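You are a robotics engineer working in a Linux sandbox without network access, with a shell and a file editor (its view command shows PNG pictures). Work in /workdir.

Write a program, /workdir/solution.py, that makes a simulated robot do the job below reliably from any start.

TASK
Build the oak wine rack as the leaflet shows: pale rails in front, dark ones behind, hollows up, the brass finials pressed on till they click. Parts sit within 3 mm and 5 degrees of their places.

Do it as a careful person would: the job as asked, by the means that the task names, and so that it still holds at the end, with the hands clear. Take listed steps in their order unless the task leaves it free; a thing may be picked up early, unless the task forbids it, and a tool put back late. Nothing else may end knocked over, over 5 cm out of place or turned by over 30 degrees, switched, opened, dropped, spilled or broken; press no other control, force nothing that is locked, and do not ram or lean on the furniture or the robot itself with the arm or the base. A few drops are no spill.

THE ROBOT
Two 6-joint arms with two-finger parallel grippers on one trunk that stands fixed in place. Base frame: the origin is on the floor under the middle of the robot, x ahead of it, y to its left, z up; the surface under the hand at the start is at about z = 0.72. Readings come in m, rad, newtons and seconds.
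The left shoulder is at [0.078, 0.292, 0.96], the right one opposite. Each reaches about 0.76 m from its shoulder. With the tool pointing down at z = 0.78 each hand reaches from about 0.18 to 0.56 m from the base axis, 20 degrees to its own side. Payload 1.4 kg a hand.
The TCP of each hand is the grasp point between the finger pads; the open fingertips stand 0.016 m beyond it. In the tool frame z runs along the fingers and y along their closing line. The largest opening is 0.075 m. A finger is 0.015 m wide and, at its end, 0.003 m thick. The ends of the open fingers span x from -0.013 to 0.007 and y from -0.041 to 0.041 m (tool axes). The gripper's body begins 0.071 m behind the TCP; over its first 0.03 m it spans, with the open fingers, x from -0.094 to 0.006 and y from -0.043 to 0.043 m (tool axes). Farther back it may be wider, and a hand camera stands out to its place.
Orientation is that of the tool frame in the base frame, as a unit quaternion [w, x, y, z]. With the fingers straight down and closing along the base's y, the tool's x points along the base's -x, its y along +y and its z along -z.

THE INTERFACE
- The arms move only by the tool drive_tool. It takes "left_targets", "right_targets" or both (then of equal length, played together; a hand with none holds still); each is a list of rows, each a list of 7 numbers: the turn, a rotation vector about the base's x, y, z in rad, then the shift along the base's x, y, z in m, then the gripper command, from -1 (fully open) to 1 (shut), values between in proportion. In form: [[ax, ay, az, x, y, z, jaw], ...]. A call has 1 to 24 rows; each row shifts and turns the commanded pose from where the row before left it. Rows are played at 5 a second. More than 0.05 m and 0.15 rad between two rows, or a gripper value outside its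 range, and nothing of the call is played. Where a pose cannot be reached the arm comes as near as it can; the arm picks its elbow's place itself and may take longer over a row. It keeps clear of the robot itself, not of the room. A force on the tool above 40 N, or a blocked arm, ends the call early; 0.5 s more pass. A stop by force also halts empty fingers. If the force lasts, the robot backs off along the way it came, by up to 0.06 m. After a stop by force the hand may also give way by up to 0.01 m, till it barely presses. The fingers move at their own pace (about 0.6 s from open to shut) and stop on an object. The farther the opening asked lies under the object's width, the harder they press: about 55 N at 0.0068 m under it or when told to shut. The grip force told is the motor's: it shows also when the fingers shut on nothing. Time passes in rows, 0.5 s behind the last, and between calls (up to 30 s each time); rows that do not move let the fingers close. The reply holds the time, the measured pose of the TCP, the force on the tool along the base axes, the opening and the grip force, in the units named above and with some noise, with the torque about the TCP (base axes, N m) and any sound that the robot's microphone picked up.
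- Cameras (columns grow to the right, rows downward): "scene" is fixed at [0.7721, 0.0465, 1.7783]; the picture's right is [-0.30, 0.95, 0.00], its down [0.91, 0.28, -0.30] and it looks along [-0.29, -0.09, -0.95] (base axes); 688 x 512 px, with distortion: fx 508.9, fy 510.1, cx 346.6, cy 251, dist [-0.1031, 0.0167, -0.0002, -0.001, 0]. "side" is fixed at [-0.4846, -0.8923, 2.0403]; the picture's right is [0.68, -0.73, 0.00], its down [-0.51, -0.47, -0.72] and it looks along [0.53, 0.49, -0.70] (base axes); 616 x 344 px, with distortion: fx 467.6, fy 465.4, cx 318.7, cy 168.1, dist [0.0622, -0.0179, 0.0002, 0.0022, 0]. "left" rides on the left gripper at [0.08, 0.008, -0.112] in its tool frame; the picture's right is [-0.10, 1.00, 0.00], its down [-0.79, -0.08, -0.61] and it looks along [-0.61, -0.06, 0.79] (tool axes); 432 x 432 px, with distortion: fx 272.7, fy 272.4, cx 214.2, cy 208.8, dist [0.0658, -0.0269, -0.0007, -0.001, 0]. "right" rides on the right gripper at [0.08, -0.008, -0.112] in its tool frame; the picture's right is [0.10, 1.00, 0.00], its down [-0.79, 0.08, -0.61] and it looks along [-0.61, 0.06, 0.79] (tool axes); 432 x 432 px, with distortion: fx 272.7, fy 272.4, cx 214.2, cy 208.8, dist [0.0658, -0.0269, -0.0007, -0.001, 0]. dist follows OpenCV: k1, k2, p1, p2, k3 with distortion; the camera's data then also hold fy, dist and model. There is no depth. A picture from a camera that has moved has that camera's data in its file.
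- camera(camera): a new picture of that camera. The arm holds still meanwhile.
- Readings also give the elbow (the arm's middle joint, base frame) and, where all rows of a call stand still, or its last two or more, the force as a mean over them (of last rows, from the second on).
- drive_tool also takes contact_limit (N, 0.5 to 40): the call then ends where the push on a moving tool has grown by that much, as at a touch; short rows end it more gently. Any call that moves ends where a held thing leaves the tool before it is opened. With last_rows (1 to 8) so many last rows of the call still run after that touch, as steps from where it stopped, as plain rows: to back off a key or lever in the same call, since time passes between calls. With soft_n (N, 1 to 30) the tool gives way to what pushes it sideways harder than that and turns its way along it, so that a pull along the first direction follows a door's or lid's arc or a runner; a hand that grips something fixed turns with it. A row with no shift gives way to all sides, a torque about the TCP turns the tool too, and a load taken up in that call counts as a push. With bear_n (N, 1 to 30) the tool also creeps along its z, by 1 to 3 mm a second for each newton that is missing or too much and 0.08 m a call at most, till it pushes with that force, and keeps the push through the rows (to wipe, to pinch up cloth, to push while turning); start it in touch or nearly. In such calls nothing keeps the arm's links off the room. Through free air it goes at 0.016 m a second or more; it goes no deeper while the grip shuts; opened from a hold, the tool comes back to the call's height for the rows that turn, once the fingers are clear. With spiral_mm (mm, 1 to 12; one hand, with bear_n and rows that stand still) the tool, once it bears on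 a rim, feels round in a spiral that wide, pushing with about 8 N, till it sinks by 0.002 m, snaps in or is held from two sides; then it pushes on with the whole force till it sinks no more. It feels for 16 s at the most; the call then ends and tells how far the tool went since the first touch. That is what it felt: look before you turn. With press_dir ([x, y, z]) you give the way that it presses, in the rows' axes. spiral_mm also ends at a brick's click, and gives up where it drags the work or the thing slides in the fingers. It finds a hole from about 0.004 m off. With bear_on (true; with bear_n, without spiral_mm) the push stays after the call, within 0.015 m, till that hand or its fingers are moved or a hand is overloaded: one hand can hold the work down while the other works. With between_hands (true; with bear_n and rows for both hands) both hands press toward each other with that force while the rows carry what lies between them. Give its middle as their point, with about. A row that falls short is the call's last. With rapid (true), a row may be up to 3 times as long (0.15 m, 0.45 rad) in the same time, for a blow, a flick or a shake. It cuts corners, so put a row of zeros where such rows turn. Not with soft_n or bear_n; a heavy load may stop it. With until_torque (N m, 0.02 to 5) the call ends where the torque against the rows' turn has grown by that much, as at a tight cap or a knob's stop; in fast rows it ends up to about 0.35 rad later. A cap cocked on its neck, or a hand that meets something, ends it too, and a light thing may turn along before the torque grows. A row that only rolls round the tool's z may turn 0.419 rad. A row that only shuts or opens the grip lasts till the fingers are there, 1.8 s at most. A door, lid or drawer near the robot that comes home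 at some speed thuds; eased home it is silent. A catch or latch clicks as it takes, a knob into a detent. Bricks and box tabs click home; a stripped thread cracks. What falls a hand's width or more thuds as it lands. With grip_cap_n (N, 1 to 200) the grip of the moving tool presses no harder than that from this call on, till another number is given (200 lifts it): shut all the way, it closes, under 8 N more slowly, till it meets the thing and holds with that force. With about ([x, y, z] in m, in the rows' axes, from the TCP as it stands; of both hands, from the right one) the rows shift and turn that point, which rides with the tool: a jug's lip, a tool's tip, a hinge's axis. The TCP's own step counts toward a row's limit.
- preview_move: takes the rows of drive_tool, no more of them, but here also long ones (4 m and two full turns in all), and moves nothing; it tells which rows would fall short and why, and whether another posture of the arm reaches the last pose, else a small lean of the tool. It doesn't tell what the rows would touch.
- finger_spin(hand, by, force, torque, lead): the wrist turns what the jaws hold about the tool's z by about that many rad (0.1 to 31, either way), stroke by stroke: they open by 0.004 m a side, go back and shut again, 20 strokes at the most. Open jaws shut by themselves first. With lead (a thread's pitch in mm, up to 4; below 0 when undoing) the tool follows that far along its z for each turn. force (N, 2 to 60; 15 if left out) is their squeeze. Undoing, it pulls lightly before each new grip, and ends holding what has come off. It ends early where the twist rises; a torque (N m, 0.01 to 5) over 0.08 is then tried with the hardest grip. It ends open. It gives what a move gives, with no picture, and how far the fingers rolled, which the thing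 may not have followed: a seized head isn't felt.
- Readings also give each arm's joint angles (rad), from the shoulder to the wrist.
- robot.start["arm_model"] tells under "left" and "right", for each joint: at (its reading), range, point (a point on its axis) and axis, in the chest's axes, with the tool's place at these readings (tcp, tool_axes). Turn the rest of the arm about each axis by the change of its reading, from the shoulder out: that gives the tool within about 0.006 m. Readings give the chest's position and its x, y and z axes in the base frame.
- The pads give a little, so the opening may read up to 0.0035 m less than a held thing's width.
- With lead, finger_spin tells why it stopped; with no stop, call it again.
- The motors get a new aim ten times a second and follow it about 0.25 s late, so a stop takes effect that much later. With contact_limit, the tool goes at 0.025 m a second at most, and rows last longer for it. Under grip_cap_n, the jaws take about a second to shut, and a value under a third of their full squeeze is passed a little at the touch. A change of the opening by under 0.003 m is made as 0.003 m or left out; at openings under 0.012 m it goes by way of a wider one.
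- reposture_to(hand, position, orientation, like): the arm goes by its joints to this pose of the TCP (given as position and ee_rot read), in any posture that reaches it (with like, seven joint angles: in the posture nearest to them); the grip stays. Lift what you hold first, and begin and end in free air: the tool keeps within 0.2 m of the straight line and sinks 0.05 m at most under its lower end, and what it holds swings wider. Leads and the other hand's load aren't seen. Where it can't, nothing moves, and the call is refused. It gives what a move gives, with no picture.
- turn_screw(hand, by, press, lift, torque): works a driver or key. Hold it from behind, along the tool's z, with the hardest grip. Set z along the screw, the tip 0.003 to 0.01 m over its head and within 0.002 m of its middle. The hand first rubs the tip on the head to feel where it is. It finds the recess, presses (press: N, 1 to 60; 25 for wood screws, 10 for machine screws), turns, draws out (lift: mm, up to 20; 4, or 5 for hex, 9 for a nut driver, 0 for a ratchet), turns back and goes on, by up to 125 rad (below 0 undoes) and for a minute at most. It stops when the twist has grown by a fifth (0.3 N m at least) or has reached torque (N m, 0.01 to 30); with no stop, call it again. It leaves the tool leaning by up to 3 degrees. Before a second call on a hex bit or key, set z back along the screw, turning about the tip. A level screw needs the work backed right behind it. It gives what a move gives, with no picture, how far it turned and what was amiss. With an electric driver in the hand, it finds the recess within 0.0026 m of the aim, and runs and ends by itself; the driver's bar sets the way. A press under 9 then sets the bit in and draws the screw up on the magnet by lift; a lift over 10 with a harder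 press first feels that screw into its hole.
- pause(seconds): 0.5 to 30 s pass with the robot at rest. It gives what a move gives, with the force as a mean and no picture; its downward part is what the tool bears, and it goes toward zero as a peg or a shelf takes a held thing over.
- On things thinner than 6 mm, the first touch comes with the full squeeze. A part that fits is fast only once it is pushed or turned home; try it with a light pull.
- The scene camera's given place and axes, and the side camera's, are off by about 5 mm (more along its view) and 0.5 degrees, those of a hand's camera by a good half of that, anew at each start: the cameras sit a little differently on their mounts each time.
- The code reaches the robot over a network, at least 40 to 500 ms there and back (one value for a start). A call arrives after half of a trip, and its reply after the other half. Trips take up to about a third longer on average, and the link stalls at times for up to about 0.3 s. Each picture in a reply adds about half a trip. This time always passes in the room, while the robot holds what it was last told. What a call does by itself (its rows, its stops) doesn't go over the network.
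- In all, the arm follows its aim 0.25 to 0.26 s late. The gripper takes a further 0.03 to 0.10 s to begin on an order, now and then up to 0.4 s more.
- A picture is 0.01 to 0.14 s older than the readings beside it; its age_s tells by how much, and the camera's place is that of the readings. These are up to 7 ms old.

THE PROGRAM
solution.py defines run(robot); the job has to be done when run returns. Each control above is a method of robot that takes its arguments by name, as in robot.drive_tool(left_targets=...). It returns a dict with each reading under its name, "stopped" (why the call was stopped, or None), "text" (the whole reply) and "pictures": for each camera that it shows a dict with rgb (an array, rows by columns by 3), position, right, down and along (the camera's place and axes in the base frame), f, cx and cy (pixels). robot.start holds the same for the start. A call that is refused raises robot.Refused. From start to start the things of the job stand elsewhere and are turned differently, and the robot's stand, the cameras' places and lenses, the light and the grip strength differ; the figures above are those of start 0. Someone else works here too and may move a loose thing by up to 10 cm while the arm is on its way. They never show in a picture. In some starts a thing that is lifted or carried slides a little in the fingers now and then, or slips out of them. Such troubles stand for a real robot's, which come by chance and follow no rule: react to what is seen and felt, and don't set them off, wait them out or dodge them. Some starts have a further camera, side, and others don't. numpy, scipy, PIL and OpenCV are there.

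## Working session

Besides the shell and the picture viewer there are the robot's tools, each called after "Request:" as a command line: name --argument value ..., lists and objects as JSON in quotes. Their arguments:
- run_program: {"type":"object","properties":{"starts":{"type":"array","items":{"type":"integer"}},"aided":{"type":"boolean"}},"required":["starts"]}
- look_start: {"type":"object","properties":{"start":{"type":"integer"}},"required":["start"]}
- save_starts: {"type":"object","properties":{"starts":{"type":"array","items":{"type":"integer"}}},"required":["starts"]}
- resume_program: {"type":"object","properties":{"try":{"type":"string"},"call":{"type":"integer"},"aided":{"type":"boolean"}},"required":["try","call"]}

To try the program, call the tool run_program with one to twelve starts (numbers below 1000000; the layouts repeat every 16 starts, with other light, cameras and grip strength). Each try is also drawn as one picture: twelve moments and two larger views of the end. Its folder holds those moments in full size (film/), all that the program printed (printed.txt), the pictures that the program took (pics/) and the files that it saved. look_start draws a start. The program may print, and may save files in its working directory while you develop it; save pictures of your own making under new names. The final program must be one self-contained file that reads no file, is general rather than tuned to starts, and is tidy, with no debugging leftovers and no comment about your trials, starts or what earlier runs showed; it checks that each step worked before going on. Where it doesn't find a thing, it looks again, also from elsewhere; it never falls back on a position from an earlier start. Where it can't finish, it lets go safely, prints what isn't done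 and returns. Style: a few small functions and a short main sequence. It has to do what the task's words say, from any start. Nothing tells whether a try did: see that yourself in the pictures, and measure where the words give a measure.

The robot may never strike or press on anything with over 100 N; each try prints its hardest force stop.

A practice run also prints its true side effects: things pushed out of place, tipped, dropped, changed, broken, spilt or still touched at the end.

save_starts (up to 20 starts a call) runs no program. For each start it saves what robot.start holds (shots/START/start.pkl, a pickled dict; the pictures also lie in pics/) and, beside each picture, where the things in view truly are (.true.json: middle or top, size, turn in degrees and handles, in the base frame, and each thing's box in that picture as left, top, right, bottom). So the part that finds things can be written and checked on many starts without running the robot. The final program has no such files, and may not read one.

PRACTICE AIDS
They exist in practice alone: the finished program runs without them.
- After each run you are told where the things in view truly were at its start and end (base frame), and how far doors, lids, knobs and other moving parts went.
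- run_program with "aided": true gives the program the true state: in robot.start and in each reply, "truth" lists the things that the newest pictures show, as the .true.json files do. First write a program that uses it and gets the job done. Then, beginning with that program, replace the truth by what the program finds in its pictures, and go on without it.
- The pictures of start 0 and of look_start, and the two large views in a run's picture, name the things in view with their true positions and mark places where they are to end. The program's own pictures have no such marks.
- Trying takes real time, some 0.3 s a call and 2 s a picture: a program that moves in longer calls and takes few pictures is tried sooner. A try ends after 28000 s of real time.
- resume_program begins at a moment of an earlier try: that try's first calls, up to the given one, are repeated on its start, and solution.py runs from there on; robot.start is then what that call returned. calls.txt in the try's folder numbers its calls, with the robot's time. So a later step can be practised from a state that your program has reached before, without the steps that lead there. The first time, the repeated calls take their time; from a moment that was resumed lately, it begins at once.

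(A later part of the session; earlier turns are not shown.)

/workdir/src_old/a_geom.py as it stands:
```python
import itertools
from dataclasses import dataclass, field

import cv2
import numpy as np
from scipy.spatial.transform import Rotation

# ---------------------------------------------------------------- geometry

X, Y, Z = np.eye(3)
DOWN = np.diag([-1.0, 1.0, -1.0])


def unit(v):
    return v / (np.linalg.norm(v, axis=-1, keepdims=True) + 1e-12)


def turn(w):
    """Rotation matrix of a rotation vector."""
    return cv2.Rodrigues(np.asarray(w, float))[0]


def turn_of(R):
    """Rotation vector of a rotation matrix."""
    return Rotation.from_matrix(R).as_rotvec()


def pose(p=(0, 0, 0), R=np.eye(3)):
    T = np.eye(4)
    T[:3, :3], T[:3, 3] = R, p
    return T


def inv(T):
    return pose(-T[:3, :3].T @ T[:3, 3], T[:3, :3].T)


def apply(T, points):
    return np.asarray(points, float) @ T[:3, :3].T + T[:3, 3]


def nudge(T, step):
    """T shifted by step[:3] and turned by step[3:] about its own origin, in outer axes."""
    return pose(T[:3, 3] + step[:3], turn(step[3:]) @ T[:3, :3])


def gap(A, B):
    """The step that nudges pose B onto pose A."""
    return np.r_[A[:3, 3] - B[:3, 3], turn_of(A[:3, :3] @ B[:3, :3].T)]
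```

```bash
cd /workdir && cat src/a_geom.py src/b_shapes.py src/c_vision.py
```

```text
"""Builds the oak wine rack: three tiers of rails on posts, two side ties and four finials.

The arms are soft and their readings are some degrees off, so every pose comes from the pictures:
a model of the kit is fitted to the edges that the cameras show, and the same fit calibrates the arms.
"""
import functools
import itertools
from dataclasses import dataclass, field

import cv2
import numpy as np
from scipy.spatial import ConvexHull, cKDTree
from scipy.spatial.transform import Rotation

# ---------------------------------------------------------------- geometry

X, Y, Z = np.eye(3)
DOWN = np.diag([-1.0, 1.0, -1.0])
MM, DEG = 0.001, np.pi / 180


def unit(v):
    return v / (np.linalg.norm(v, axis=-1, keepdims=True) + 1e-12)


def turn(w):
    """Rotation matrix of a rotation vector."""
    return cv2.Rodrigues(np.asarray(w, float))[0]


def turn_of(R):
    """Rotation vector of a rotation matrix."""
    return Rotation.from_matrix(R).as_rotvec()


def pose(p=(0, 0, 0), R=np.eye(3)):
    T = np.eye(4)
    T[:3, :3], T[:3, 3] = R, p
    return T


def inv(T):
    return pose(-T[:3, :3].T @ T[:3, 3], T[:3, :3].T)


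def apply(T, points):
    return np.asarray(points, float) @ T[:3, :3].T + T[:3, 3]


def carry(poses, points):
    """The points as each of the poses places them, in one list."""
    return (points @ poses[:, :3, :3].transpose(0, 2, 1) + poses[:, None, :3, 3]).reshape(-1, 3)


def nudge(T, step):
    """T shifted by step[:3] and turned by step[3:] about its own origin, in outer axes."""
    return pose(T[:3, 3] + step[:3], turn(step[3:]) @ T[:3, :3])


def gap(A, B):
    """The step that nudges pose B onto pose A."""
    return np.r_[A[:3, 3] - B[:3, 3], turn_of(A[:3, :3] @ B[:3, :3].T)]


def spread(shift, angle, R=np.eye(3)):
    """Covariance of a pose from its deviations along and about the axes R."""
    both = np.kron(np.eye(2), R)
    return both @ np.diag(np.r_[np.ones(3) * shift, np.ones(3) * angle] ** 2) @ both.T
# ---------------------------------------------------------------- shapes

PALETTE = {"grey": (140, 140, 135), "green": (112, 132, 72), "pale": (240, 198, 150), "dark": (150, 98, 66),
           "oak": (215, 145, 78), "brass": (225, 180, 75), "table": (212, 178, 125), "hole": (45, 30, 15),
           "black": (45, 43, 43)}


def line(a, b):
    return np.linspace(a, b, max(3, int(np.linalg.norm(np.subtract(b, a)) / MM + 0.37)))


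def ring(centre, u, v):
    angle = np.linspace(0, 2 * np.pi, max(24, int(2 * np.pi * np.linalg.norm(u) / MM)))[:, None]
    return centre + np.cos(angle) * u + np.sin(angle) * v


def beads(lines):
    """Rows of point, step to the next point and number on its polyline."""
    rows = [np.c_[(p[1:] + p[:-1]) / 2, np.diff(p, axis=0), np.arange(len(p) - 1) - len(p) // 2] for p in lines]
    return np.vstack(rows + [np.zeros((0, 7))])


class Solid:
    """The space within some planes and, if it has a radius, round a centre or an axis; less its cuts."""

    def __init__(self, corners, colour, planes=np.zeros((0, 4)), radius=0.0, axis=np.zeros(3), creases=(), cuts=()):
        self.corners, self.colour, self.planes, self.cuts = np.asarray(corners, float), colour, planes, cuts
        self.radius, self.axis, self.creases = radius, axis, creases
        self.centre = (self.corners.min(0) + self.corners.max(0)) / 2
        self.reach = np.linalg.norm(self.corners - self.centre, axis=1).max()
        self.radial = np.eye(3) - np.outer(axis, axis)

    def span(self, origin, rays):
        """Where each ray enters and leaves, and the normal where it enters."""
        near, far, normal = np.full(len(rays), -9.0), np.full(len(rays), 9.0), np.zeros_like(rays)
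        if self.radius:
            d, c = rays @ self.radial, (origin - self.centre) @ self.radial
            a, b = (d * d).sum(1) + 1e-12, d @ c
            disc = b * b - a * (c @ c - self.radius ** 2)
            root = np.sqrt(np.maximum(disc, 0))
            near, far = (-b - root) / a, np.where(disc > 0, (root - b) / a, -9.0)
            normal = (c + near[:, None] * d) / self.radius
        if len(self.planes):
            facing = rays @ self.planes[:, :3].T + 1e-12
            t = -(self.planes[:, :3] @ origin + self.planes[:, 3]) / facing
            enter = np.where(facing < 0, t, -9.0)
            normal = np.where(enter.max(1, keepdims=True) > near[:, None], self.planes[enter.argmax(1), :3], normal)
            near, far = np.maximum(near, enter.max(1)), np.minimum(far, np.where(facing > 0, t, 9.0).min(1))
        return near, far, normal

    def hit(self, origin, rays):
        """Distance, normal and colour of the first surface on each ray."""
        near, far, normal = self.span(origin, rays)
        colour = np.tile(np.array(PALETTE[self.colour], float), (len(rays), 1))
        for cut in self.cuts:
            enter, leave, _ = cut.span(origin, rays)
            inside = (enter < near + 1e-5) & (near < leave)
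            near = np.where(inside, leave + 1e-5, near)
            normal[inside] = unit((cut.centre - origin - near[inside, None] * rays[inside]) @ cut.radial)
            colour[inside] = PALETTE[cut.colour]
        return np.where((near < far) & (near > 0), near, np.inf), normal, colour

    def distance(self, points):
        """How far each point is outside at least, cuts aside; below zero inside."""
        outside = points @ self.planes[:, :3].T + self.planes[:, 3]
        if self.radius:
            outside = np.c_[outside, np.linalg.norm((points - self.centre) @ self.radial, axis=1) - self.radius]
        if self.radius or len(self.planes) == 6:
            return np.minimum(outside.max(1), 0) + np.linalg.norm(np.maximum(outside, 0), axis=1)
        return outside.max(1)

    def outline(self, eye):
        """The rounded edges as seen from eye, as polylines."""
        if not self.radius:
            return []
        sight = (eye - self.centre) @ self.radial
        out, ratio = unit(sight), min(self.radius / (np.linalg.norm(sight) + 1e-9), 0.99)
        foot, width = self.centre + self.radius * ratio * out, self.radius * np.sqrt(1 - ratio ** 2)
        u = unit(np.cross(out, self.axis + [1e-6, 2e-6, 3e-6]))
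        if not self.axis.any():
            return [ring(foot, width * u, width * np.cross(out, u))]
        along = self.axis * np.ptp(self.corners @ self.axis) / 2
        return [line(foot + s * width * u - along, foot + s * width * u + along) for s in (-1, 1)]


def convex(corners, colour, cuts=()):
    hull = ConvexHull(corners)
    creases = [line(*hull.points[np.delete(face, k)]) for i, face in enumerate(hull.simplices)
               for k, j in enumerate(hull.neighbors[i])
               if j > i and hull.equations[i, :3] @ hull.equations[j, :3] < 0.999]
    planes = np.unique(hull.equations.round(7) + 0.0, axis=0)
    return Solid(corners, colour, planes, creases=creases, cuts=cuts)


def box(x, y, z, colour, cuts=()):
    """A box between pairs of bounds, in mm."""
    return convex(np.array(list(itertools.product(x, y, z))) * MM, colour, cuts)


def rod(a, b, radius, colour="hole", cuts=()):
    """A cylinder along one of the axes, from a to b, in mm."""
    a, b, radius = np.array(a) * MM, np.array(b) * MM, radius * MM
    axis = unit(b - a)
    u, v = np.roll(axis, 1) * radius, np.roll(axis, 2) * radius
    corners = [end + s * u + t * v for end in (a, b) for s in (-1, 1) for t in (-1, 1)]
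    planes = np.array([[*-axis, axis @ a], [*axis, -axis @ b]])
    return Solid(corners, colour, planes, radius, axis, [ring(a, u, v), ring(b, u, v)], cuts)


def ball(centre, radius, colour):
    corners = np.array(centre) + radius * np.vstack([np.eye(3), -np.eye(3)])
    return Solid(corners * MM, colour, radius=radius * MM)


class Shape:
    """A union of solids."""

    def __init__(self, solids, lines=()):
        self.solids = solids
        edges = [beads(lines)]
        for solid in solids:
            own = beads(solid.creases)
            for cut in solid.cuts:
                rim = beads(cut.creases)
                own = np.vstack([own[cut.distance(own[:, :3]) > 1e-5], rim[solid.distance(rim[:, :3]) < 1e-5]])
            edges.append(own)
        self.edges = np.vstack(edges)
        self.lows, self.highs = (np.array([f(solid.corners, 0) for solid in solids]) for f in (np.min, np.max))
        self.bounds = np.array(list(itertools.product(*zip(self.lows.min(0), self.highs.max(0)))))

    def edges_from(self, eye):
        return np.vstack([self.edges, beads([p for solid in self.solids for p in solid.outline(eye)])])

    def distance(self, points):
        return np.min([solid.distance(points) for solid in self.solids], 0)

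    def skin(self, step):
        """Points on and just under the surface, about step apart."""
        axes = [np.linspace(a, b, int((b - a) / step) + 2) for a, b in zip(self.bounds[0], self.bounds[-1])]
        grid = np.array(list(itertools.product(*axes)))
        depth = self.distance(grid)
        rims = self.edges[self.edges[:, 6] % round(step / MM) == 0, :3]
        tips = [solid.corners for solid in self.solids if not solid.radius or not solid.axis.any()]
        return np.vstack([grid[(depth < 1e-6) & (depth > -0.7 * step)], rims, *tips])


@dataclass(eq=False)
class Thing:
    kind: str
    shape: Shape
    pose: np.ndarray = field(default_factory=pose)


def cast(things, origin, rays):
    """Distance, index of the thing, normal and colour of what each ray meets first."""
    dist, index = np.full(len(rays), np.inf), np.full(len(rays), -1)
    normal, colour = np.zeros_like(rays), np.zeros_like(rays)
    for i, thing in enumerate(things):
        T = thing.pose
        R = T[:3, :3]
        eye, local = apply(inv(T), origin), rays @ R
        for solid in thing.shape.solids:
            sight = solid.centre - eye
            slack = sight @ sight - solid.reach ** 2
            close = np.flatnonzero(local @ sight > (np.sqrt(slack) if slack > 0 else -9))
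            if len(close):
                t, n, c = solid.hit(eye, local[close])
                nearer = t < dist[close]
                k = close[nearer]
                dist[k], index[k], normal[k], colour[k] = t[nearer], i, n[nearer] @ R.T, c[nearer]
    return dist, index, normal, colour


def clearance(things, points, radii=0.0, enough=0.02):
    """The least room between the things and balls of these radii round the points, up to enough."""
    least, radii = enough, np.broadcast_to(radii, len(points))
    columns, widest = np.ascontiguousarray(points.T), radii.max()
    first, last = columns.min(1), columns.max(1)
    for thing in things:
        T, slack = thing.pose, widest + max(least, 0)
        corners = apply(T, thing.shape.bounds)
        low, high = corners.min(0) - slack, corners.max(0) + slack
        if (low > last).any() or (high < first).any():
            continue
        near = np.flatnonzero(((columns > low[:, None]) & (columns < high[:, None])).all(0))
        if len(near):
            local, shape = apply(inv(T), points[near]), thing.shape
            overlap = (shape.lows - slack < local.max(0)).all(1) & (shape.highs + slack > local.min(0)).all(1)
            for k in np.flatnonzero(overlap):
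                least = min(least, (shape.solids[k].distance(local) - radii[near]).min())
    return least
# ---------------------------------------------------------------- pictures

TO_FEATURES = np.array([[0.2, 0.3, 0.1], [1.1, -1.1, 0.0], [0.0, 0.8, -0.8]], np.float32)
LIGHT = np.array([0.1, 0.0, 0.4])


class View:
    """One picture with its lens and the pose of its camera."""

    def __init__(self, picture, camera=None):
        self.rgb, self.camera = np.asarray(picture["rgb"]), camera
        self.focal = np.array([picture["f"], picture.get("fy", picture["f"])])
        self.centre = np.array([picture["cx"], picture["cy"]])
        self.dist = np.array(picture.get("dist", np.zeros(5)), float)
        axes = np.array([picture["right"], picture["down"], picture["along"]], float).T
        self.pose = pose(picture["position"], Rotation.from_matrix(axes).as_matrix())
        self.features = self.rgb.astype(np.float32) @ TO_FEATURES.T
        self.free = np.ones(self.rgb.shape[:2], np.uint8)

    def project(self, points):
        """Pixels of points in the base frame; far off the picture for those out of sight."""
        p = apply(inv(self.pose), points)
        x, y = (p[:, :2] / np.maximum(p[:, 2:], 1e-4)).T
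        k1, k2, p1, p2, k3 = self.dist
        r2 = np.minimum(x * x + y * y, 1.5)
        k = 1 + r2 * (k1 + r2 * (k2 + r2 * k3))
        bent = np.c_[x * k + 2 * p1 * x * y + p2 * (r2 + 2 * x * x), y * k + p1 * (r2 + 2 * y * y) + 2 * p2 * x * y]
        return np.where(p[:, 2:] > 0.01, np.clip(bent, -9, 9), 9) * self.focal + self.centre

    def rays(self, pixels):
        if not len(pixels):
            return np.zeros((0, 3))
        flat = cv2.undistortPoints(((pixels - self.centre) / self.focal)[:, None], np.eye(3), self.dist)[:, 0]
        return unit(np.c_[flat, np.ones(len(flat))]) @ self.pose[:3, :3].T

    def sample(self, image, pixels):
        pixels = pixels.astype(np.float32)
        return cv2.remap(image, pixels[..., 0], pixels[..., 1], cv2.INTER_LINEAR, borderMode=cv2.BORDER_REPLICATE)

    def shows(self, pixels, border=4):
        size = np.array(self.free.shape[::-1])
        inside = ((pixels > border) & (pixels < size - 1 - border)).all(1)
        u, v = np.clip(pixels, 0, size - 1).round().astype(int).T
        return inside & (self.free[v, u] > 0)

    def hide(self, things):
        """Mark what the things may cover, with some pixels to spare."""
        for thing in things:
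            T = thing.pose
            for solid in thing.shape.solids:
                if solid.radius:
                    points = apply(T, solid.outline(apply(inv(T), self.pose[:3, 3]))[0][::12])
                else:
                    points = apply(T, solid.corners)
                points = points[apply(inv(self.pose), points)[:, 2] > 0.011]
                if len(points) > 2:
                    hull = cv2.convexHull(self.project(points).round().astype(np.int32))
                    cv2.fillConvexPoly(self.free, hull, 0)
                    cv2.polylines(self.free, [hull], True, 0, 7)

    def expect(self, things, pixels):
        """Index of the thing, normal and colour that the model puts at each pixel."""
        _, index, normal, colour = cast(things, self.pose[:3, 3], self.rays(pixels))
        colour *= (0.62 + normal @ LIGHT)[:, None]
        colour[index < 0] = PALETTE["table"]
        return index, normal, colour


class Edges:
    """Points on the model's edges that a view should show, and where it does show them."""

    def __init__(self, view, things, spacing=3.0):
        self.view, self.things, eye = view, things, view.pose[:3, 3]
        rows = [thing.shape.edges_from(apply(inv(thing.pose), eye)) for thing in things]
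        owner = np.concatenate([np.full(len(r), i) for i, r in enumerate(rows)])
        points = np.vstack([apply(t.pose, r[:, :3]) for t, r in zip(things, rows)])
        steps = np.vstack([r[:, 3:6] @ t.pose[:3, :3].T for t, r in zip(things, rows)])
        rows = np.vstack(rows)
        pixels = view.project(points)
        along = view.project(points + steps) - pixels
        stride = 2 ** np.clip(np.round(np.log2(spacing / (np.linalg.norm(along, axis=1) + 1e-6))), 0, 9)
        keep = np.flatnonzero(view.shows(pixels) & (rows[:, 6] % stride == 0))
        sight = points[keep] - eye
        keep = keep[cast(things, eye, unit(sight))[0] > np.linalg.norm(sight, axis=1) - 0.0012]
        across = unit(along[keep]) @ [[0, 1], [-1, 0]]
        index, normal, colour = view.expect(things, np.vstack([pixels[keep] + s * across for s in (-1.5, 1.5)]))
        n = len(keep)
        contrast = (colour[n:] - colour[:n]) @ TO_FEATURES.T
        real = (np.linalg.norm(contrast, axis=1) > 12) & ((index[:n] == owner[keep]) | (index[n:] == owner[keep]))
        self.local, self.owner = rows[keep[real], :3], owner[keep[real]]
        self.across, self.contrast = across[real], contrast[real]
        self.found = self.weight = self.reach = None

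    def points(self):
        poses = np.array([thing.pose for thing in self.things])[self.owner]
        return np.einsum("nij,nj->ni", poses[:, :3, :3], self.local) + poses[:, :3, 3]

    def owned_by(self, thing):
        return np.array([thing in (None, other) for other in self.things])[self.owner]

    def search(self, reach):
        """Find across each edge, within its reach in pixels, the step of colour that the model expects."""
        start = self.view.project(self.points())
        self.found, self.weight, self.reach = start, np.zeros(len(start)), reach * np.ones(len(start))
        if not len(start):
            return
        offsets = np.arange(-int(self.reach.max()) - 2, int(self.reach.max()) + 2.1, 0.5)
        pixels = start[:, None] + offsets[:, None] * self.across[:, None]
        along = (self.across @ [[0, 1], [-1, 0]])[:, None]
        profile = sum(self.view.sample(self.view.features, pixels + s * along) for s in (-1, 0, 1)) / 3
        slope, offsets = profile[:, 4:] - profile[:, :-4], offsets[2:-2]
        rise = np.einsum("nkc,nc->nk", slope, unit(self.contrast))
        agree = np.clip(rise / (np.linalg.norm(slope, axis=2) + 1), 0, 1)
        peak = (rise[:, 1:-1] >= rise[:, :-2]) & (rise[:, 1:-1] > rise[:, 2:])
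        far = np.abs(offsets) / self.reach[:, None]
        score = np.where(peak, (rise * agree ** 2 * np.exp(-0.5 * far ** 2) * (far < 1.2))[:, 1:-1], 0)
        rows, k = np.arange(len(start)), score.argmax(1) + 1
        before, best, after = (rise[rows, k + s] for s in (-1, 0, 1))
        shift = offsets[k] + 0.25 * (after - before) / np.maximum(2 * best - before - after, 1e-3)
        good = (score.max(1) > 2.5) & (agree[rows, k] > 0.45)
        self.found = start + np.where(good, shift, 0)[:, None] * self.across
        self.weight = np.where(good & self.view.shows(self.found, 2), np.clip(best / 20, 0, 1), 0)

    def misfit(self):
        """Pixels by which each edge was found off the model."""
        return ((self.found - self.view.project(self.points())) * self.across).sum(1)

    def hits(self):
        return (self.weight > 0) & (np.abs(self.misfit()) < 1.2)

    def slopes(self, direction):
        """Pixels by which each point moves in its direction as each number in the belief changes."""
        points, view = self.points(), self.view
        p = apply(inv(view.pose), points)
        a = direction * view.focal / p[:, 2:]
        slope = np.c_[a, -(a * p[:, :2]).sum(1) / p[:, 2]] @ view.pose[:3, :3].T
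        relative = np.array([thing.motion() for thing in self.things]) - view.camera.motion()
        return np.einsum("ni,nij->nj", np.c_[slope, np.cross(points, slope)], relative[self.owner])

    def votes(self, steps, blur):
        """How much contrast the edges would lie on after each of these steps of the belief."""
        if not len(self.owner):
            return np.zeros(len(steps))
        shifts = np.stack([self.slopes(axis) @ steps.T for axis in np.eye(2)], -1)
        pixels, side = self.view.project(self.points())[:, None] + shifts, 1.2 * blur * self.across[:, None]
        image = cv2.GaussianBlur(self.view.features, (0, 0), blur)
        step = self.view.sample(image, pixels + side) - self.view.sample(image, pixels - side)
        rise = np.einsum("nkc,nc->nk", step, unit(self.contrast))
        return np.clip(rise * np.abs(rise) / (np.linalg.norm(step, axis=2) + 1) / 20, -0.5, 1).sum(0)


class FingerEdges(Edges):
    """The outer edges of the dark fingers in their own camera's view."""

    def __init__(self, view, arm):
        corners = np.array([[6.1, 0, 13.9], [6.1, 2.4, 13.9], [6.1, 7.2, -12.5], [6.1, 25.1, -56.1]]) * MM + Y * arm.opening / 2
        shares = [np.linspace(0.4, 0.6, 3), np.linspace(0.08, 0.92, 14), np.linspace(0.08, 0.85, 22)]
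        rows = np.array([[*(a + (b - a) * share), *unit(b - a) * MM] for a, b, some in zip(corners, corners[1:], shares) for share in some])
        rows = np.vstack([rows, rows * [1, -1, 1, -1, 1, -1]])
        self.view, self.things, self.local, self.owner = view, [arm], rows[:, :3], np.zeros(len(rows), int)
        along = view.project(apply(arm.pose, rows[:, :3] + rows[:, 3:])) - view.project(self.points())
        self.across, self.contrast = unit(along) @ [[0, -1], [1, 0]], np.tile([1.0, 0.1, 0.1], (len(rows), 1))
```

```bash
cd /workdir && cat src/d_belief.py src/e_kit.py src/f_body.py
```

```text
# ---------------------------------------------------------------- estimation


class Belief:
    """One Gaussian over everything that the pictures correct, six numbers to a slot."""

    def __init__(self, slots):
        self.mean, self.cov, self.used = np.zeros(6 * slots), np.zeros((6 * slots, 6 * slots)), 0

    def slot(self, cov):
        self.used += 6
        slot = slice(self.used - 6, self.used)
        self.fade(slot, 0, cov)
        return slot

    def fade(self, slot, keep, cov):
        """Keep only a share of what a slot has learnt, and add uncertainty."""
        self.mean[slot] *= keep
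        self.cov[slot] *= keep
        self.cov[:, slot] *= keep
        self.cov[slot, slot] += cov


class Frame:
    """A thing or camera with an uncertain pose, at rest or riding on a carrier."""

    def __init__(self, belief, guess, cov, carrier=None, kind=None, shape=None):
        self.belief, self.kind, self.shape, self.slot = belief, kind, shape, belief.slot(cov)
        self.guess, self.carrier = guess, carrier

    def reset(self, guess, cov, carrier=None):
        self.belief.fade(self.slot, 0, cov)
        self.guess, self.carrier = guess, carrier

    def loosen(self, cov):
        self.belief.fade(self.slot, 1, cov)

    @property
    def local(self):
        return nudge(self.guess, self.belief.mean[self.slot])

    @property
    def pose(self):
        return self.carrier.pose @ self.local if self.carrier else self.local

    def motion(self):
        """The frame's twist about the origin for a change of each number in the belief."""
        twists = self.carrier.motion() if self.carrier else np.zeros((6, len(self.belief.mean)))
        R = self.carrier.pose[:3, :3] if self.carrier else np.eye(3)
        twists[:, self.slot] = np.block([[R, np.cross(self.pose[:3, 3], R.T).T], [0 * R, R]])
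        return twists


def fit(belief, views, trace, reaches, start=0.0):
    """Correct the belief, beginning start away from it, till the model's edges lie on those in the views."""
    prior, cov = belief.mean, belief.cov
    belief.mean = prior + start
    for reach in reaches:
        for view in views:
            view.pose = view.camera.pose
        edges = [trace(view, 5 if reach > 5 else 3) for view in views]
        slopes = [e.slopes(e.across) for e in edges]
        for e, J in zip(edges, slopes):
            e.search(np.minimum(reach, 2 + 3 * np.sqrt(np.abs(((J @ cov) * J).sum(1)))))
        J, begun = np.vstack(slopes), belief.mean
        misfit, weight, width = (np.concatenate(a) for a in zip(*[(e.misfit(), e.weight, e.reach) for e in edges]))
        for _ in range(4):
            left = misfit - J @ (belief.mean - begun)
            w = weight / (width ** 2 / 4 + 2 * left ** 2)
            H = J.T @ (J * w[:, None])
            posterior = np.linalg.solve(np.eye(len(H)) + cov @ H, cov)
            belief.mean = prior + posterior @ (J.T @ (w * left) + H @ (belief.mean - prior))
    belief.cov = (posterior + posterior.T) / 2
    for view in views:
        view.pose = view.camera.pose
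    return edges


def support(edges, thing=None):
    """The share of a thing's edge points that was found in place, or None if few were in view."""
    hits = np.concatenate([e.hits()[e.owned_by(thing)] for e in edges])
    return hits.mean() if len(hits) >= 20 else None


def rough_step(belief, views, things, random):
    """A step of the belief, within its uncertainty, that brings the model near the edges in the views."""
    edges = [Edges(view, things, 10) for view in views]
    values, vectors = np.linalg.eigh(belief.cov)
    steps = np.zeros((1, len(values)))
    for size, blur in ((1, 5), (0.4, 3.5), (0.2, 2.5)):
        noise = (random.normal(size=(800, len(values))) * np.sqrt(np.abs(values))) @ vectors.T
        steps = np.vstack([steps, steps[np.arange(800) % len(steps)] + size * noise])
        steps = steps[np.argsort(-sum(e.votes(steps, blur) for e in edges))[:8]]
    return steps[0]


def best_fit(belief, views, things, watched=(), tries=4):
    """Fit, and again from further off while a view or a watched thing agrees badly; keeps the best."""
    mean, cov, results = belief.mean, belief.cov, []
    random = np.random.default_rng(0)
    for k in range(tries):
        belief.mean, belief.cov = mean, cov * (1 + k)
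        for view in views:
            view.pose = view.camera.pose
        start = rough_step(belief, views, things, random) if k else 0.0
        edges = fit(belief, views, lambda view, spacing: Edges(view, things, spacing), (12, 7, 4, 2.5, 2), start)
        shares = [s for s in [support([e]) for e in edges] + [support(edges, thing) for thing in watched] if s is not None]
        results.append((np.mean(shares or [0]), belief.mean, belief.cov, edges))
        if min(shares, default=1) > 0.7:
            break
    _, belief.mean, belief.cov, edges = max(results, key=lambda result: result[0])
    if min((s for e in edges if (s := support([e])) is not None), default=0) < 0.55:
        belief.mean, belief.cov = mean, cov
    for view in views:
        view.pose = view.camera.pose
    return edges
# ---------------------------------------------------------------- the kit (mm, from the leaflet)

PEGS = [(x, y) for x in (80, -80) for y in (110, -110)]


def peg(x, y, foot, top, colour):
    return [rod((x, y, foot), (x, y, top - 2), 5, colour), rod((x, y, top - 2), (x, y, top), 3, colour)]


def base_shape():
    """The mat with the jig, the base board and its dowels; the origin is on the mat under the board's middle."""
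    solids = [box((-210, 120), (-374, 374), (-18, 0), "grey"), box((-99.7, 99.7), (-124.7, 124.7), (0, 15.8), "green")]
    for s in (-1, 1):
        solids += [box((s * 101, s * 110), (-14, 14), (0, 8), "pale"), box((-14, 14), (s * 126, s * 135), (0, 8), "pale")]
        for t in (-1, 1):
            solids += peg(s * 80, t * 110, 15.8, 58, "pale")
            solids += [box((s * 101, s * 110), (t * 101, t * 135), (0, 8), "pale"),
                       box((s * 76, s * 101), (t * 126, t * 135), (0, 8), "pale"),
                       box((-183, -143), (s * 110 + t * 46, s * 110 + t * 54), (0, 9), "pale")]
    return Shape(solids)


def rail_shape(colour, half):
    radius = (half ** 2 + 12 ** 2) / 24
    cuts = [rod((s * 110, 0, -12), (s * 110, 0, 12), 5.5) for s in (-1, 1)]
    cuts += [rod((s * 48, -12, radius), (s * 48, 12, radius), radius, colour) for s in (-1, 1)]
    lips = [line(np.array([x, -12, 12]) * MM, np.array([x, 12, 12]) * MM) for s in (-1, 1) for x in (s * 48 - half, s * 48 + half)]
    return Shape([box((-125, 125), (-12, 12), (-12, 12), colour, cuts)], lips)


BASE = base_shape()
SHAPES = {
    "pale rail": rail_shape("pale", 16.25),
    "dark rail": rail_shape("dark", 28.6),
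    "post": Shape([rod((0, 0, -34), (0, 0, 34), 12, "oak", [rod((0, 0, -34), (0, 0, -14), 5.5)]), *peg(0, 0, 34, 76, "oak")]),
    "tie": Shape([box((-92, 92), (-12, 12), (-4, 4), "green", [rod((x, 0, -4), (x, 0, 4), 5.5) for x in (-80, 80)])]),
    "finial": Shape([rod((0, 0, -15), (0, 0, -5), 11, "brass", [rod((0, 0, -15), (0, 0, -5), 5.2)]), ball((0, 0, 5), 10.5, "brass")]),
}
# ---------------------------------------------------------------- the robot's body

AXES = np.array([Z, Y, Y, Y, Z, X])
LINKS = np.array([[20, 0, 0], [0, 0, 264], [245, 0, 60], [74, 0, 0], [0, 0, 0], [166.3, 0, -44]]) * MM
TOOL = np.array([-Z, Y, X]).T
LIMITS = np.array([[-2.5, -1.53, -1.33, -1.535, -1.535, -2.059], [2.5, 2.05, 1.48, 1.535, 1.535, 2.059]])
PLAY = np.array([3.5, 1, 1, 1, 2.5, 1.5]) * 1e-3
BALLS = np.array([(1, 0, 0, z, 38) for z in (0, 55, 110, 165, 215)] + [(2, 0, 0, 0, 52), (2, 35, 0, 45, 45)]
                 + [(2, x, 0, 60, 36) for x in (85, 125, 165, 205)]
                 + [(3, 0, 0, 0, 44), (3, 40, 0, 30, 35), (3, 74, 0, 62, 40), (4, 0, 0, 0, 40), (4, 40, 0, 0, 36)]
                 + [(6, 84, 0, -116, 22), (6, 56, 0, -108, 12), (6, 38, 0, -106, 12), (6, 20, 0, -106, 12)])
FINGER = [[(6.5, 0, 16), (-7, 0, 16), (6.5, 3, 16), (-7, 3, 16), (6.5, 0, -12), (-28, 0, -12), (6.5, 7.5, -12), (-28, 7.5, -12)],
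          [(6.5, 0, -12), (-28, 0, -12), (6.5, 7.5, -12), (-28, 7.5, -12), (6.5, 25, -56), (-70, 25, -56),
           (6.5, 0, -75), (-72, 0, -75), (6.5, 25, -75), (-72, 25, -75)]]


def link_poses(q):
    """The poses of the six links and the tool at rows of joint angles, seen from the arm's foot."""
    q = np.atleast_2d(q)
    poses, R, p = np.tile(np.eye(4), (7, len(q), 1, 1)), np.eye(3), np.zeros(3)
    for i, axis in enumerate(AXES):
        R = R @ Rotation.from_rotvec(q[:, i, None] * axis).as_matrix()
        poses[i, :, :3, :3], poses[i, :, :3, 3] = R, p
        p = p + R @ LINKS[i]
    poses[6, :, :3, :3], poses[6, :, :3, 3] = R @ TOOL, p
    return poses


def jacobian(links, point):
    """Shift of a point that rides with the tool, and its turn, per radian of each joint."""
    axes = np.einsum("nij,nj->ni", links[:6, :3, :3], AXES)
    return np.c_[np.cross(axes, point - links[:6, :3, 3]), axes].T


def solve_joints(tools):
    """Rows of joint angles for tool poses seen from the arm's foot; NaN out of reach."""
    R = tools[..., :3, :3] @ TOOL.T
    x, y, z = np.moveaxis(tools[..., :3, 3] - R @ LINKS[5], -1, 0)
    swing = np.arctan2(y, x)
    c, s = np.cos(swing)[..., None], np.sin(swing)[..., None]
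    ahead, side = c * R[..., 0, :] + s * R[..., 1, :], c * R[..., 1, :] - s * R[..., 0, :]
    pitch, yaw = np.arctan2(-R[..., 2, 0], ahead[..., 0]), np.arcsin(np.clip(side[..., 0], -1, 1))
    x, z = np.hypot(x, y) - LINKS[0, 0] - LINKS[3, 0] * np.cos(pitch), z + LINKS[3, 0] * np.sin(pitch)
    upper, fore = LINKS[1, 2], np.linalg.norm(LINKS[2])
    with np.errstate(invalid="ignore"):
        bend = np.arccos((x * x + z * z - upper ** 2 - fore ** 2) / (2 * upper * fore))
    shoulder = np.arctan2(x, z) - np.arctan2(fore * np.sin(bend), upper + fore * np.cos(bend))
    elbow = bend - np.arctan2(LINKS[2, 0], LINKS[2, 2])
    return np.stack([swing, shoulder, elbow, pitch - shoulder - elbow, yaw, np.arctan2(-side[..., 2], side[..., 1])], -1)


def gravity(q):
    """Roughly the torque of the arm's weight on each joint, in shares of its largest."""
    upper, fore, pitch = (q[..., 1:k].sum(-1) for k in (2, 3, 4))
    wrist = np.cos(pitch) * (0.5 + 0.5 * np.cos(q[..., 4]))
    elbow = 0.7 * np.cos(fore - 0.24) + 0.3 * wrist
    yaw = -np.sin(pitch) * np.sin(q[..., 4])
    return np.stack([0 * upper, 0.55 * np.sin(upper) + 0.45 * elbow, elbow, wrist, yaw, 0 * upper], -1)


def margin(q):
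    """How far rows of joint angles are from the nearest limit."""
    return np.nan_to_num(np.minimum(q - LIMITS[0], LIMITS[1] - q).min(-1), nan=-9.0)


@functools.lru_cache(None)
def jaw_shape(opening):
    """The gripper at an opening in mm, in the tool's frame."""
    fingers = [convex((np.array(piece) + [0, opening / 2, 0]) * [MM, s * MM, MM], "black") for piece in FINGER for s in (-1, 1)]
    return Shape(fingers + [box((-94, 6), (-43, 43), (-101, -68), "black")])


@functools.lru_cache(None)
def skin_of(shape):
    """Points on a shape, about 8 mm apart."""
    points = shape.skin(8 * MM)
    return points[np.unique(np.round(points / (5 * MM)), axis=0, return_index=True)[1]]


@functools.lru_cache(None)
def hand_points(opening):
    """Rows of centre and radius for balls that outline the gripper and its camera."""
    edges = jaw_shape(opening).edges
    edges = edges[edges[:, 6] % np.where(edges[:, 2] > -0.03, 5, 10) == 0, :3]
    points = np.vstack([edges, *[solid.corners for solid in jaw_shape(opening).solids]])
    return np.vstack([np.c_[points, np.zeros(len(points))], BALLS[BALLS[:, 0] == 6, 1:] * MM])


LINK_SHAPES = {i: Shape([ball(row[1:4], row[4], "black") for row in BALLS if row[0] == i]) for i in (1, 2, 3, 4, 6)}
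DRIFT = np.array([2, 2, 2, 3, 3, 3]) * 1e-3
SAG = np.array([0, 1, 1, 1, 0.5, 0]) * DEG
STAND = Shape([box((-100, 158), (-450, 450), (-140, -70), "black"), rod((-45, 0, -900), (-45, 0, 650), 50, "black")])
```

```bash
cd /workdir && cat src/g_arm.py src/h_rig.py src/i_plan.py
```

```text
# ---------------------------------------------------------------- one arm


def read_pose(reply, side):
    w, x, y, z = reply[side + "_ee_rot"]
    return pose(reply[side + "_position"], Rotation.from_quat([x, y, z, w]).as_matrix())


class Arm:
    """What is known of one arm: its command, its reading, and how both differ from the truth."""

    def __init__(self, belief, start, side):
        self.belief, self.side, self.sign = belief, side, 1 if side == "left" else -1
        model = start["arm_model"][side]
        self.foot = pose(np.round(start["chest position"], 3) + np.multiply(model["point"][0], (1, 1, 0)))
        self.stand = Frame(belief, self.foot, spread(10 * MM, 0.7 * DEG))
        self.offsets = belief.slot(np.eye(6) * (2 * DEG) ** 2)
        self.sag = belief.slot(np.diag(SAG ** 2))
        self.drift = belief.slot(np.diag(DRIFT ** 2))
        self.q = self.angles(model["at"])
        self.mount = inv(self.foot @ link_poses(self.q)[6, 0]) @ View(start["pictures"][side]).pose
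        self.camera = Frame(belief, self.mount, spread(3 * MM, 0.3 * DEG), self)
        self.aim, self.slack, self.held = self.q.copy(), np.zeros(6), None
        self.opening = self.asked = start[side + "_gripper_width"]

    def angles(self, reading):
        """The robot's seven joint readings as the six angles used here."""
        return (np.delete(reading, 2) - np.array([0, 0, 1, 0, 1, 0]) * np.pi / 2) * [-self.sign, 1, 1, 1, self.sign, -self.sign]

    def read(self, tool, q, blur):
        """Take in a reading of the tool's pose, whose turn is rounded by blur, with rough joint angles."""
        links = self.foot @ link_poses(q)[:, 0]
        weights = 1 / np.repeat([0.08 * MM, blur], 3)
        J = jacobian(links, links[6, :3, 3]) * weights[:, None]
        q = q + np.linalg.solve(J.T @ J + np.eye(6) / 0.0006 ** 2, J.T @ (gap(tool, links[6]) * weights))
        moved = np.maximum(np.abs(q - self.q) - 0.001, 0)
        keep = np.exp(-np.linalg.norm(moved) / 2)
        self.belief.fade(self.drift, keep, np.diag((1 - keep ** 2) * DRIFT ** 2 + (0.3 * np.minimum(moved, PLAY)) ** 2))
        self.slack, self.q = np.clip(self.slack - (q - self.q), -PLAY, PLAY), q

    def error(self, q):
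        """True joint angles less the read ones."""
        mean = self.belief.mean
        return mean[self.offsets] + mean[self.sag] * gravity(q) + mean[self.drift] + self.slack

    def links(self, q):
        """True poses of the links and the tool at rows of read joint angles."""
        return self.stand.pose @ link_poses(q + self.error(q))

    @property
    def pose(self):
        return self.links(self.q)[6, 0]

    def joints_for(self, tools):
        """The readings at which the tool truly has these poses."""
        q = solve_joints(inv(self.stand.pose) @ tools)
        return q - self.error(q - self.error(q))

    def jacobian(self, point):
        return jacobian(self.links(self.q)[:, 0], point)

    def motion(self):
        twists = self.stand.motion()
        twists[:, self.offsets] = twists[:, self.drift] = self.jacobian(np.zeros(3))
        twists[:, self.sag] = twists[:, self.offsets] * gravity(self.q)
        return twists

    def body(self, q=None):
        """The arm's links and, last, its gripper, as things."""
        links = self.links(self.q if q is None else q)[:, 0]
        jaws = Thing("jaws", jaw_shape(round(self.opening / MM)), links[6])
        return [Thing("link", shape, links[i]) for i, shape in LINK_SHAPES.items()] + [jaws]

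    def room(self, q, opening, things):
        """The least room between the things and the arm at rows of joint angles."""
        links, hand = self.links(q), hand_points(round(opening / MM))
        balls = BALLS[(BALLS[:, 0] < 6) & ((BALLS[:, 0] > 1) | (BALLS[:, 3] > 100))]
        centres = np.einsum("bnij,bj->nbi", links[balls[:, 0]], np.c_[balls[:, 1:4] * MM, np.ones(len(balls))])
        least = clearance(things, centres.reshape(-1, 4)[:, :3], np.tile(balls[:, 4] * MM, len(centres)))
        return clearance(things, carry(links[6], hand[:, :3]), np.tile(hand[:, 3], len(centres)), least)
# ---------------------------------------------------------------- both arms and the cameras

LAG = np.array([4.5, 17, 14, 13, 10, 7]) * 1e-3
JERK = np.array([1.2, 3, 3, 2.5, 2, 2]) * 1e-3
STIFFNESS = np.array([80, 80, 80, 10, 10, 10])
REACH = np.array([1.0, 1.0, 0.8, 0.5, 0.4, 0.3])


class Trouble(Exception):
    """A step did not go as planned."""


def between(a, b, step):
    """Rows of joint angles from a to b."""
    return np.linspace(a, b, int(np.linalg.norm((b - a) * REACH) / step) + 2)


def find_path(start, goal, free, random):
    """Joint waypoints from start to goal whose legs are all free, by growing a tree from each end."""
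    if free(start, goal):
        return [start, goal]
    trees = [[[start]], [[goal]]]
    for k in range(400):
        grown, other = trees[k % 2], trees[1 - k % 2]
        wish = start + (goal - start) * random.uniform(-0.1, 1.1) + random.normal(size=6) * (0.1 + k / 400) / REACH ** 0.5
        wish = np.clip(wish, LIMITS[0] + 0.15, LIMITS[1] - 0.15)
        branch = min(grown, key=lambda path: np.linalg.norm((path[-1] - wish) * REACH))
        tip = branch[-1] + (wish - branch[-1]) * min(1, random.uniform(0.1, 0.6) / np.linalg.norm((wish - branch[-1]) * REACH))
        if free(branch[-1], tip):
            grown.append(branch + [tip])
            partner = min(other, key=lambda path: np.linalg.norm((path[-1] - tip) * REACH))
            if free(partner[-1], tip):
                return shorten((grown[-1] + partner[::-1])[::-1 if k % 2 else 1], free)
    raise Trouble("no free way")


def shorten(path, free):
    short = [0]
    while short[-1] < len(path) - 1:
        short.append(next(k for k in range(len(path) - 1, short[-1], -1) if k == short[-1] + 1 or free(path[short[-1]], path[k])))
    return [path[k] for k in short]


def paced(path, speed):
    """A joint path cut into rows that start and end gently."""
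    fine = np.vstack([between(a, b, 0.004) for a, b in zip(path, path[1:])])
    tools = link_poses(fine)[6]
    shifts = np.linalg.norm(np.diff(tools[:, :3, 3], axis=0), axis=1)
    turns = Rotation.from_matrix(tools[1:, :3, :3] @ tools[:-1, :3, :3].transpose(0, 2, 1)).magnitude()
    gone = np.r_[0, np.cumsum(np.maximum(shifts, turns / 3))]
    count = int(1.3 * gone[-1] / (0.2 * speed)) + 1
    share = np.arange(1, count + 1) / count
    share -= 0.3 * np.sin(2 * np.pi * share) / (2 * np.pi)
    return np.stack([np.interp(share * gone[-1], gone, column) for column in fine.T], 1)


class Rig:
    """The robot with all that it believes about itself and the kit."""

    def __init__(self, robot):
        self.robot, self.belief, self.random = robot, Belief(40), np.random.default_rng(0)
        self.arms = [Arm(self.belief, robot.start, side) for side in ("left", "right")]
        self.cameras = {name: Frame(self.belief, View(picture).pose, spread(6 * MM, 0.6 * DEG))
                        for name, picture in robot.start["pictures"].items() if name in ("scene", "side")}
        self.fixtures = [Thing("stand", STAND, pose(robot.start["chest position"]))]
        self.base, self.parts, self.reply = None, [], robot.start

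    def other(self, arm):
        return self.arms[arm is self.arms[0]]

    def obstacles(self, arm=None, but=()):
        """All that an arm must keep clear of; with no arm given, all but the arms."""
        parts = [part for part in self.parts if part not in but and (part.carrier is None or arm and part.carrier is not arm)]
        things = [Thing(part.kind, part.shape, part.pose) for part in [self.base] + parts if part]
        return things + self.fixtures + (self.other(arm).body() if arm else [])

    def take_in(self, reply):
        self.reply = reply
        for arm in self.arms:
            arm.read(read_pose(reply, arm.side), arm.angles(reply[arm.side + "_joint angles"]), 0.0007)
            arm.opening = reply[arm.side + "_gripper_width"]

    def drive(self, arm, aims, opening=None, rest=1, **options):
        """Command rows of joint angles, then rest for some rows."""
        arm.asked = arm.asked if opening is None else opening
        aims = np.vstack([arm.aim, aims])
        aims = np.clip(np.vstack([aims] + [aims[-1]] * rest), LIMITS[0] + 0.002, LIMITS[1] - 0.002)
        tools, jaw = link_poses(aims)[6], float(np.clip(1 - arm.asked / 0.0375, -1, 1))
        rows = [[*np.roll(gap(b, a), 3).tolist(), jaw] for a, b in zip(tools, tools[1:])]
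        for k in range(0, len(rows), 24):
            self.take_in(self.robot.drive_tool(**{arm.side + "_targets": rows[k:k + 24]}, **options))
            if self.reply["stopped"]:
                arm.aim = arm.q.copy()
                raise Trouble(self.reply["stopped"])
        arm.aim = aims[-1]

    def follow(self, arm, path, speed, **options):
        """Go along joint waypoints, leading each joint by what its friction holds it back."""
        rows, lead, aims = paced([arm.q, *path], speed), arm.aim - arm.q, []
        for a, b in zip(np.vstack([arm.q, rows]), rows):
            wanted = np.sign(b - a) * LAG
            lead = lead + (wanted - lead) * np.clip(np.abs(b - a) / 0.003, 0, 1)
            aims.append(b + lead)
        self.drive(arm, aims, **options)

    def slide(self, arm, goal, speed=0.06, **options):
        """Go in a straight line to a true pose of the tool."""
        tool = arm.pose
        path = arm.joints_for(np.array([nudge(tool, share * gap(goal, tool)) for share in np.linspace(0.2, 1, 5)]))
        if margin(path).min() < 0:
            raise Trouble("out of reach")
        self.follow(arm, path, speed, **options)

    def step(self, arm, change):
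        """Turn some joints a little, and leave the others stuck."""
        lead, sign = arm.aim - arm.q, np.sign(change)
        onward = sign * lead > 0.4 * LAG
        self.drive(arm, [arm.aim + np.where(onward | (sign == 0), change, change + 0.85 * sign * LAG - lead)], rest=2)

    def settle(self, arm, errors, tolerance):
        """Shrink errors, given with their slopes by the joints, by the few joints whose jerks cost least."""
        for _ in range(10):
            error, J = errors()
            if np.linalg.norm(error) < tolerance:
                break
            plans = []
            for used in itertools.product((0, 1), repeat=6):
                change = np.linalg.solve((J * used).T @ (J * used) + 0.03 ** 2 * np.eye(6), (J * used).T @ error)
                jerks = J * used * JERK * np.where(change * (arm.aim - arm.q) > 0, 1, 1.5)
                plans.append((((error - J @ change) ** 2).sum() + (jerks ** 2).sum(), change))
            cost, change = min(plans, key=lambda plan: plan[0])
            if cost > 0.85 * error @ error:
                break
            self.step(arm, np.where(np.abs(change) > 1e-6, change, 0))
        return np.linalg.norm(errors()[0])

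    def settle_at(self, arm, goal, tolerance=0.0018):
        weights = np.repeat([1, 0.06], 3)
        return self.settle(arm, lambda: (gap(goal, arm.pose) * weights, arm.jacobian(arm.pose[:3, 3]) * weights[:, None]), tolerance)

    def anchor(self, arm):
        """Command the arm by an absolute pose, so that its command is known again."""
        q = np.clip(arm.q, LIMITS[0] + 0.02, LIMITS[1] - 0.02)
        tool = arm.foot @ link_poses(q)[6, 0]
        quaternion = np.roll(Rotation.from_matrix(tool[:3, :3]).as_quat(), 1)
        self.take_in(self.robot.reposture_to(hand=arm.side, position=tool[:3, 3].tolist(), orientation=quaternion.tolist()))
        arm.aim = q

    def travel(self, arm, goal, opening=None):
        """Go to joint angles by a way that keeps the arm and its load clear of everything."""
        if margin(goal) < 0:
            raise Trouble("out of reach")
        things = self.obstacles(arm)
        load = None if arm.held is None else apply(arm.held.local, skin_of(arm.held.shape))
        widest = max(arm.opening, opening or 0)

        def room(q):
            least = arm.room(q, widest, things)
            return least if load is None else clearance(things, carry(arm.links(q)[6], load), enough=least)

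        need = min(0.015, room(arm.q) - 0.002, room(goal) - 0.002)
        path = find_path(arm.q, goal, lambda a, b: room(between(a, b, 0.03)) > need, self.random)
        self.follow(arm, path[1:], 0.18, opening=opening, rest=2)

    def view(self, name, picture=None):
        """A new picture, with what the robot covers in it masked."""
        view = View(picture or self.robot.camera(camera=name)["pictures"][name], self.cameras.get(name))
        for arm in self.arms:
            if arm.side == name:
                arm.read(view.pose @ inv(arm.mount), arm.q, 0.0002)
                view.camera = arm.camera
        view.pose = view.camera.pose
        view.hide([thing for arm in self.arms for thing in arm.body()[-1 if arm.side == name else 0:]])
        return view

    def look(self, names, watched=()):
        """Take pictures and correct the belief by them; returns the edges that were sought."""
        views = [self.view(name) for name in names]
        return best_fit(self.belief, views, [self.base] + self.parts, watched)

    def find_fingers(self, arm, picture):
        """Learn how a hand's camera sits from where it shows the fingers."""
        view = View(picture, arm.camera)
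        fit(self.belief, [view], lambda view, _: FingerEdges(view, arm), (20, 14, 10, 7, 5, 3, 2, 2, 2))
# ---------------------------------------------------------------- choosing grips


@dataclass
class Grip:
    """A way to hold a part: the tool's pose in the part's frame."""
    tool: np.ndarray
    width: float
    cost: float = 0.0
    pickable: bool = True

    @property
    def opening(self):
        return self.width + (0.02 if self.pickable else 0.012)


def grips_about(closing, ahead, point, inset, width, cost, pickable=True):
    """Grips that close along one line, with the fingers turned about it in steps."""
    grips = []
    for angle, flip in itertools.product(np.arange(0, 360, 15) * DEG, (1, -1)):
        z = turn(closing * angle) @ ahead
        across = unit(ahead * (z @ ahead)) if inset else 0 * z
        tool = pose((np.array(point) - inset * across) * MM, np.array([np.cross(flip * closing, z), flip * closing, z]).T)
        grips.append(Grip(tool, width * MM, cost, pickable))
    return grips


def all_grips(kind):
    if kind == "post":
        return [grip for z in (5, 20) for grip in grips_about(Y, -Z, (0, 0, z), 0, 24, 0)]
    if kind == "finial":
        return [grip for grip in grips_about(Y, -Z, (0, 0, 4), 0, 22, 0)]
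    if kind == "tie":
        return [grip for x in (0, 25) for grip in grips_about(Y, -Z, (x, 0, 0), 8, 24, x / 100)]
    slant = unit(Y + Z)
    return [grip for x in (0, 90) for grip in grips_about(Y, -Z, (x, 0, 0), 9, 24, x / 200)
            + grips_about(Z, Y, (x, 0, 0), 6, 24, x / 200 + 0.1)
            + grips_about(slant, np.cross(slant, X), (x, 0, 0), 5, 34, x / 200 + 0.1, False)]


def hand_room(grip, opening, thing, backs=(0, 0.02, 0.04)):
    hand = hand_points(round(opening / MM))
    tools = np.array([grip.tool @ pose(-back * Z) for back in backs])
    return clearance([thing], carry(tools, hand[:, :3]), np.tile(hand[:, 3], len(backs)))


@functools.lru_cache(None)
def grips_of(kind):
    """The grips in which the hand itself stays clear of the part."""
    part = Thing(kind, SHAPES[kind])
    return [grip for grip in all_grips(kind) if hand_room(grip, grip.opening, part) > 0.004]


@functools.lru_cache(None)
def twins(kind):
    """The turns that leave a part as it was."""
    if kind in ("post", "finial"):
        return np.array([pose(R=turn(Z * angle * DEG)) for angle in range(0, 360, 15)])
    return np.array([pose(R=turn(axis * np.pi)) for axis in ((0 * Z, Z, X, Y) if kind == "tie" else (0 * Z, Z))])


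def raised(T, height):
    return pose(Z * height) @ T


def backed(T, distance):
    return T @ pose(-Z * distance)


@dataclass
class Hold:
    """An arm with a grip on a part somewhere, and how well that suits; the tool's pose is part @ twin @ grip."""
    arm: Arm
    grip: Grip
    twin: np.ndarray
    cost: float
    short: float = 0.0

    @property
    def tool(self):
        return self.twin @ self.grip.tool


def strain(q):
    """A cost for joint angles along the last but one axis that come near their limits."""
    least = margin(q).min(-1)
    return np.where(least > 0.06, (np.maximum(0.35 - least, 0) / 0.3) ** 2 + 0.05 * np.abs(q[..., 0, 4:]).sum(-1), np.inf)


def tightness(room):
    return np.inf if room < 0.0025 else (max(0.012 - room, 0) / 0.012) ** 2


def holds(arm, kind, grips, place, rise, things, shorts=(0.0,)):
    """For each grip that allows it, the best way to have it on a part at place, to lift that and to back off."""
    tools = place @ twins(kind) @ np.array([grip.tool for grip in grips])[:, None]
    stages = np.stack([tools, backed(tools, 0.02), backed(tools, 0.045), raised(tools, rise / 2), raised(tools, rise)], 2)
    q = arm.joints_for(stages)
    costs, found = strain(q), {}
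    for i, grip in enumerate(grips):
        best = Hold(arm, grip, None, np.inf)
        for k, short in itertools.product(np.argsort(costs[i]), shorts):
            if costs[i, k] + short * 20 < best.cost - 0.03:
                rows = arm.joints_for(np.r_[raised(stages[i, k, :3], short), stages[i, k, 3:]]) if short else q[i, k]
                cost = costs[i, k] + short * 20 + tightness(arm.room(rows, grip.opening, things))
                best = min(best, Hold(arm, grip, twins(kind)[k], cost, short), key=lambda hold: hold.cost)
        if best.cost < np.inf:
            found[i] = best
    return found
```

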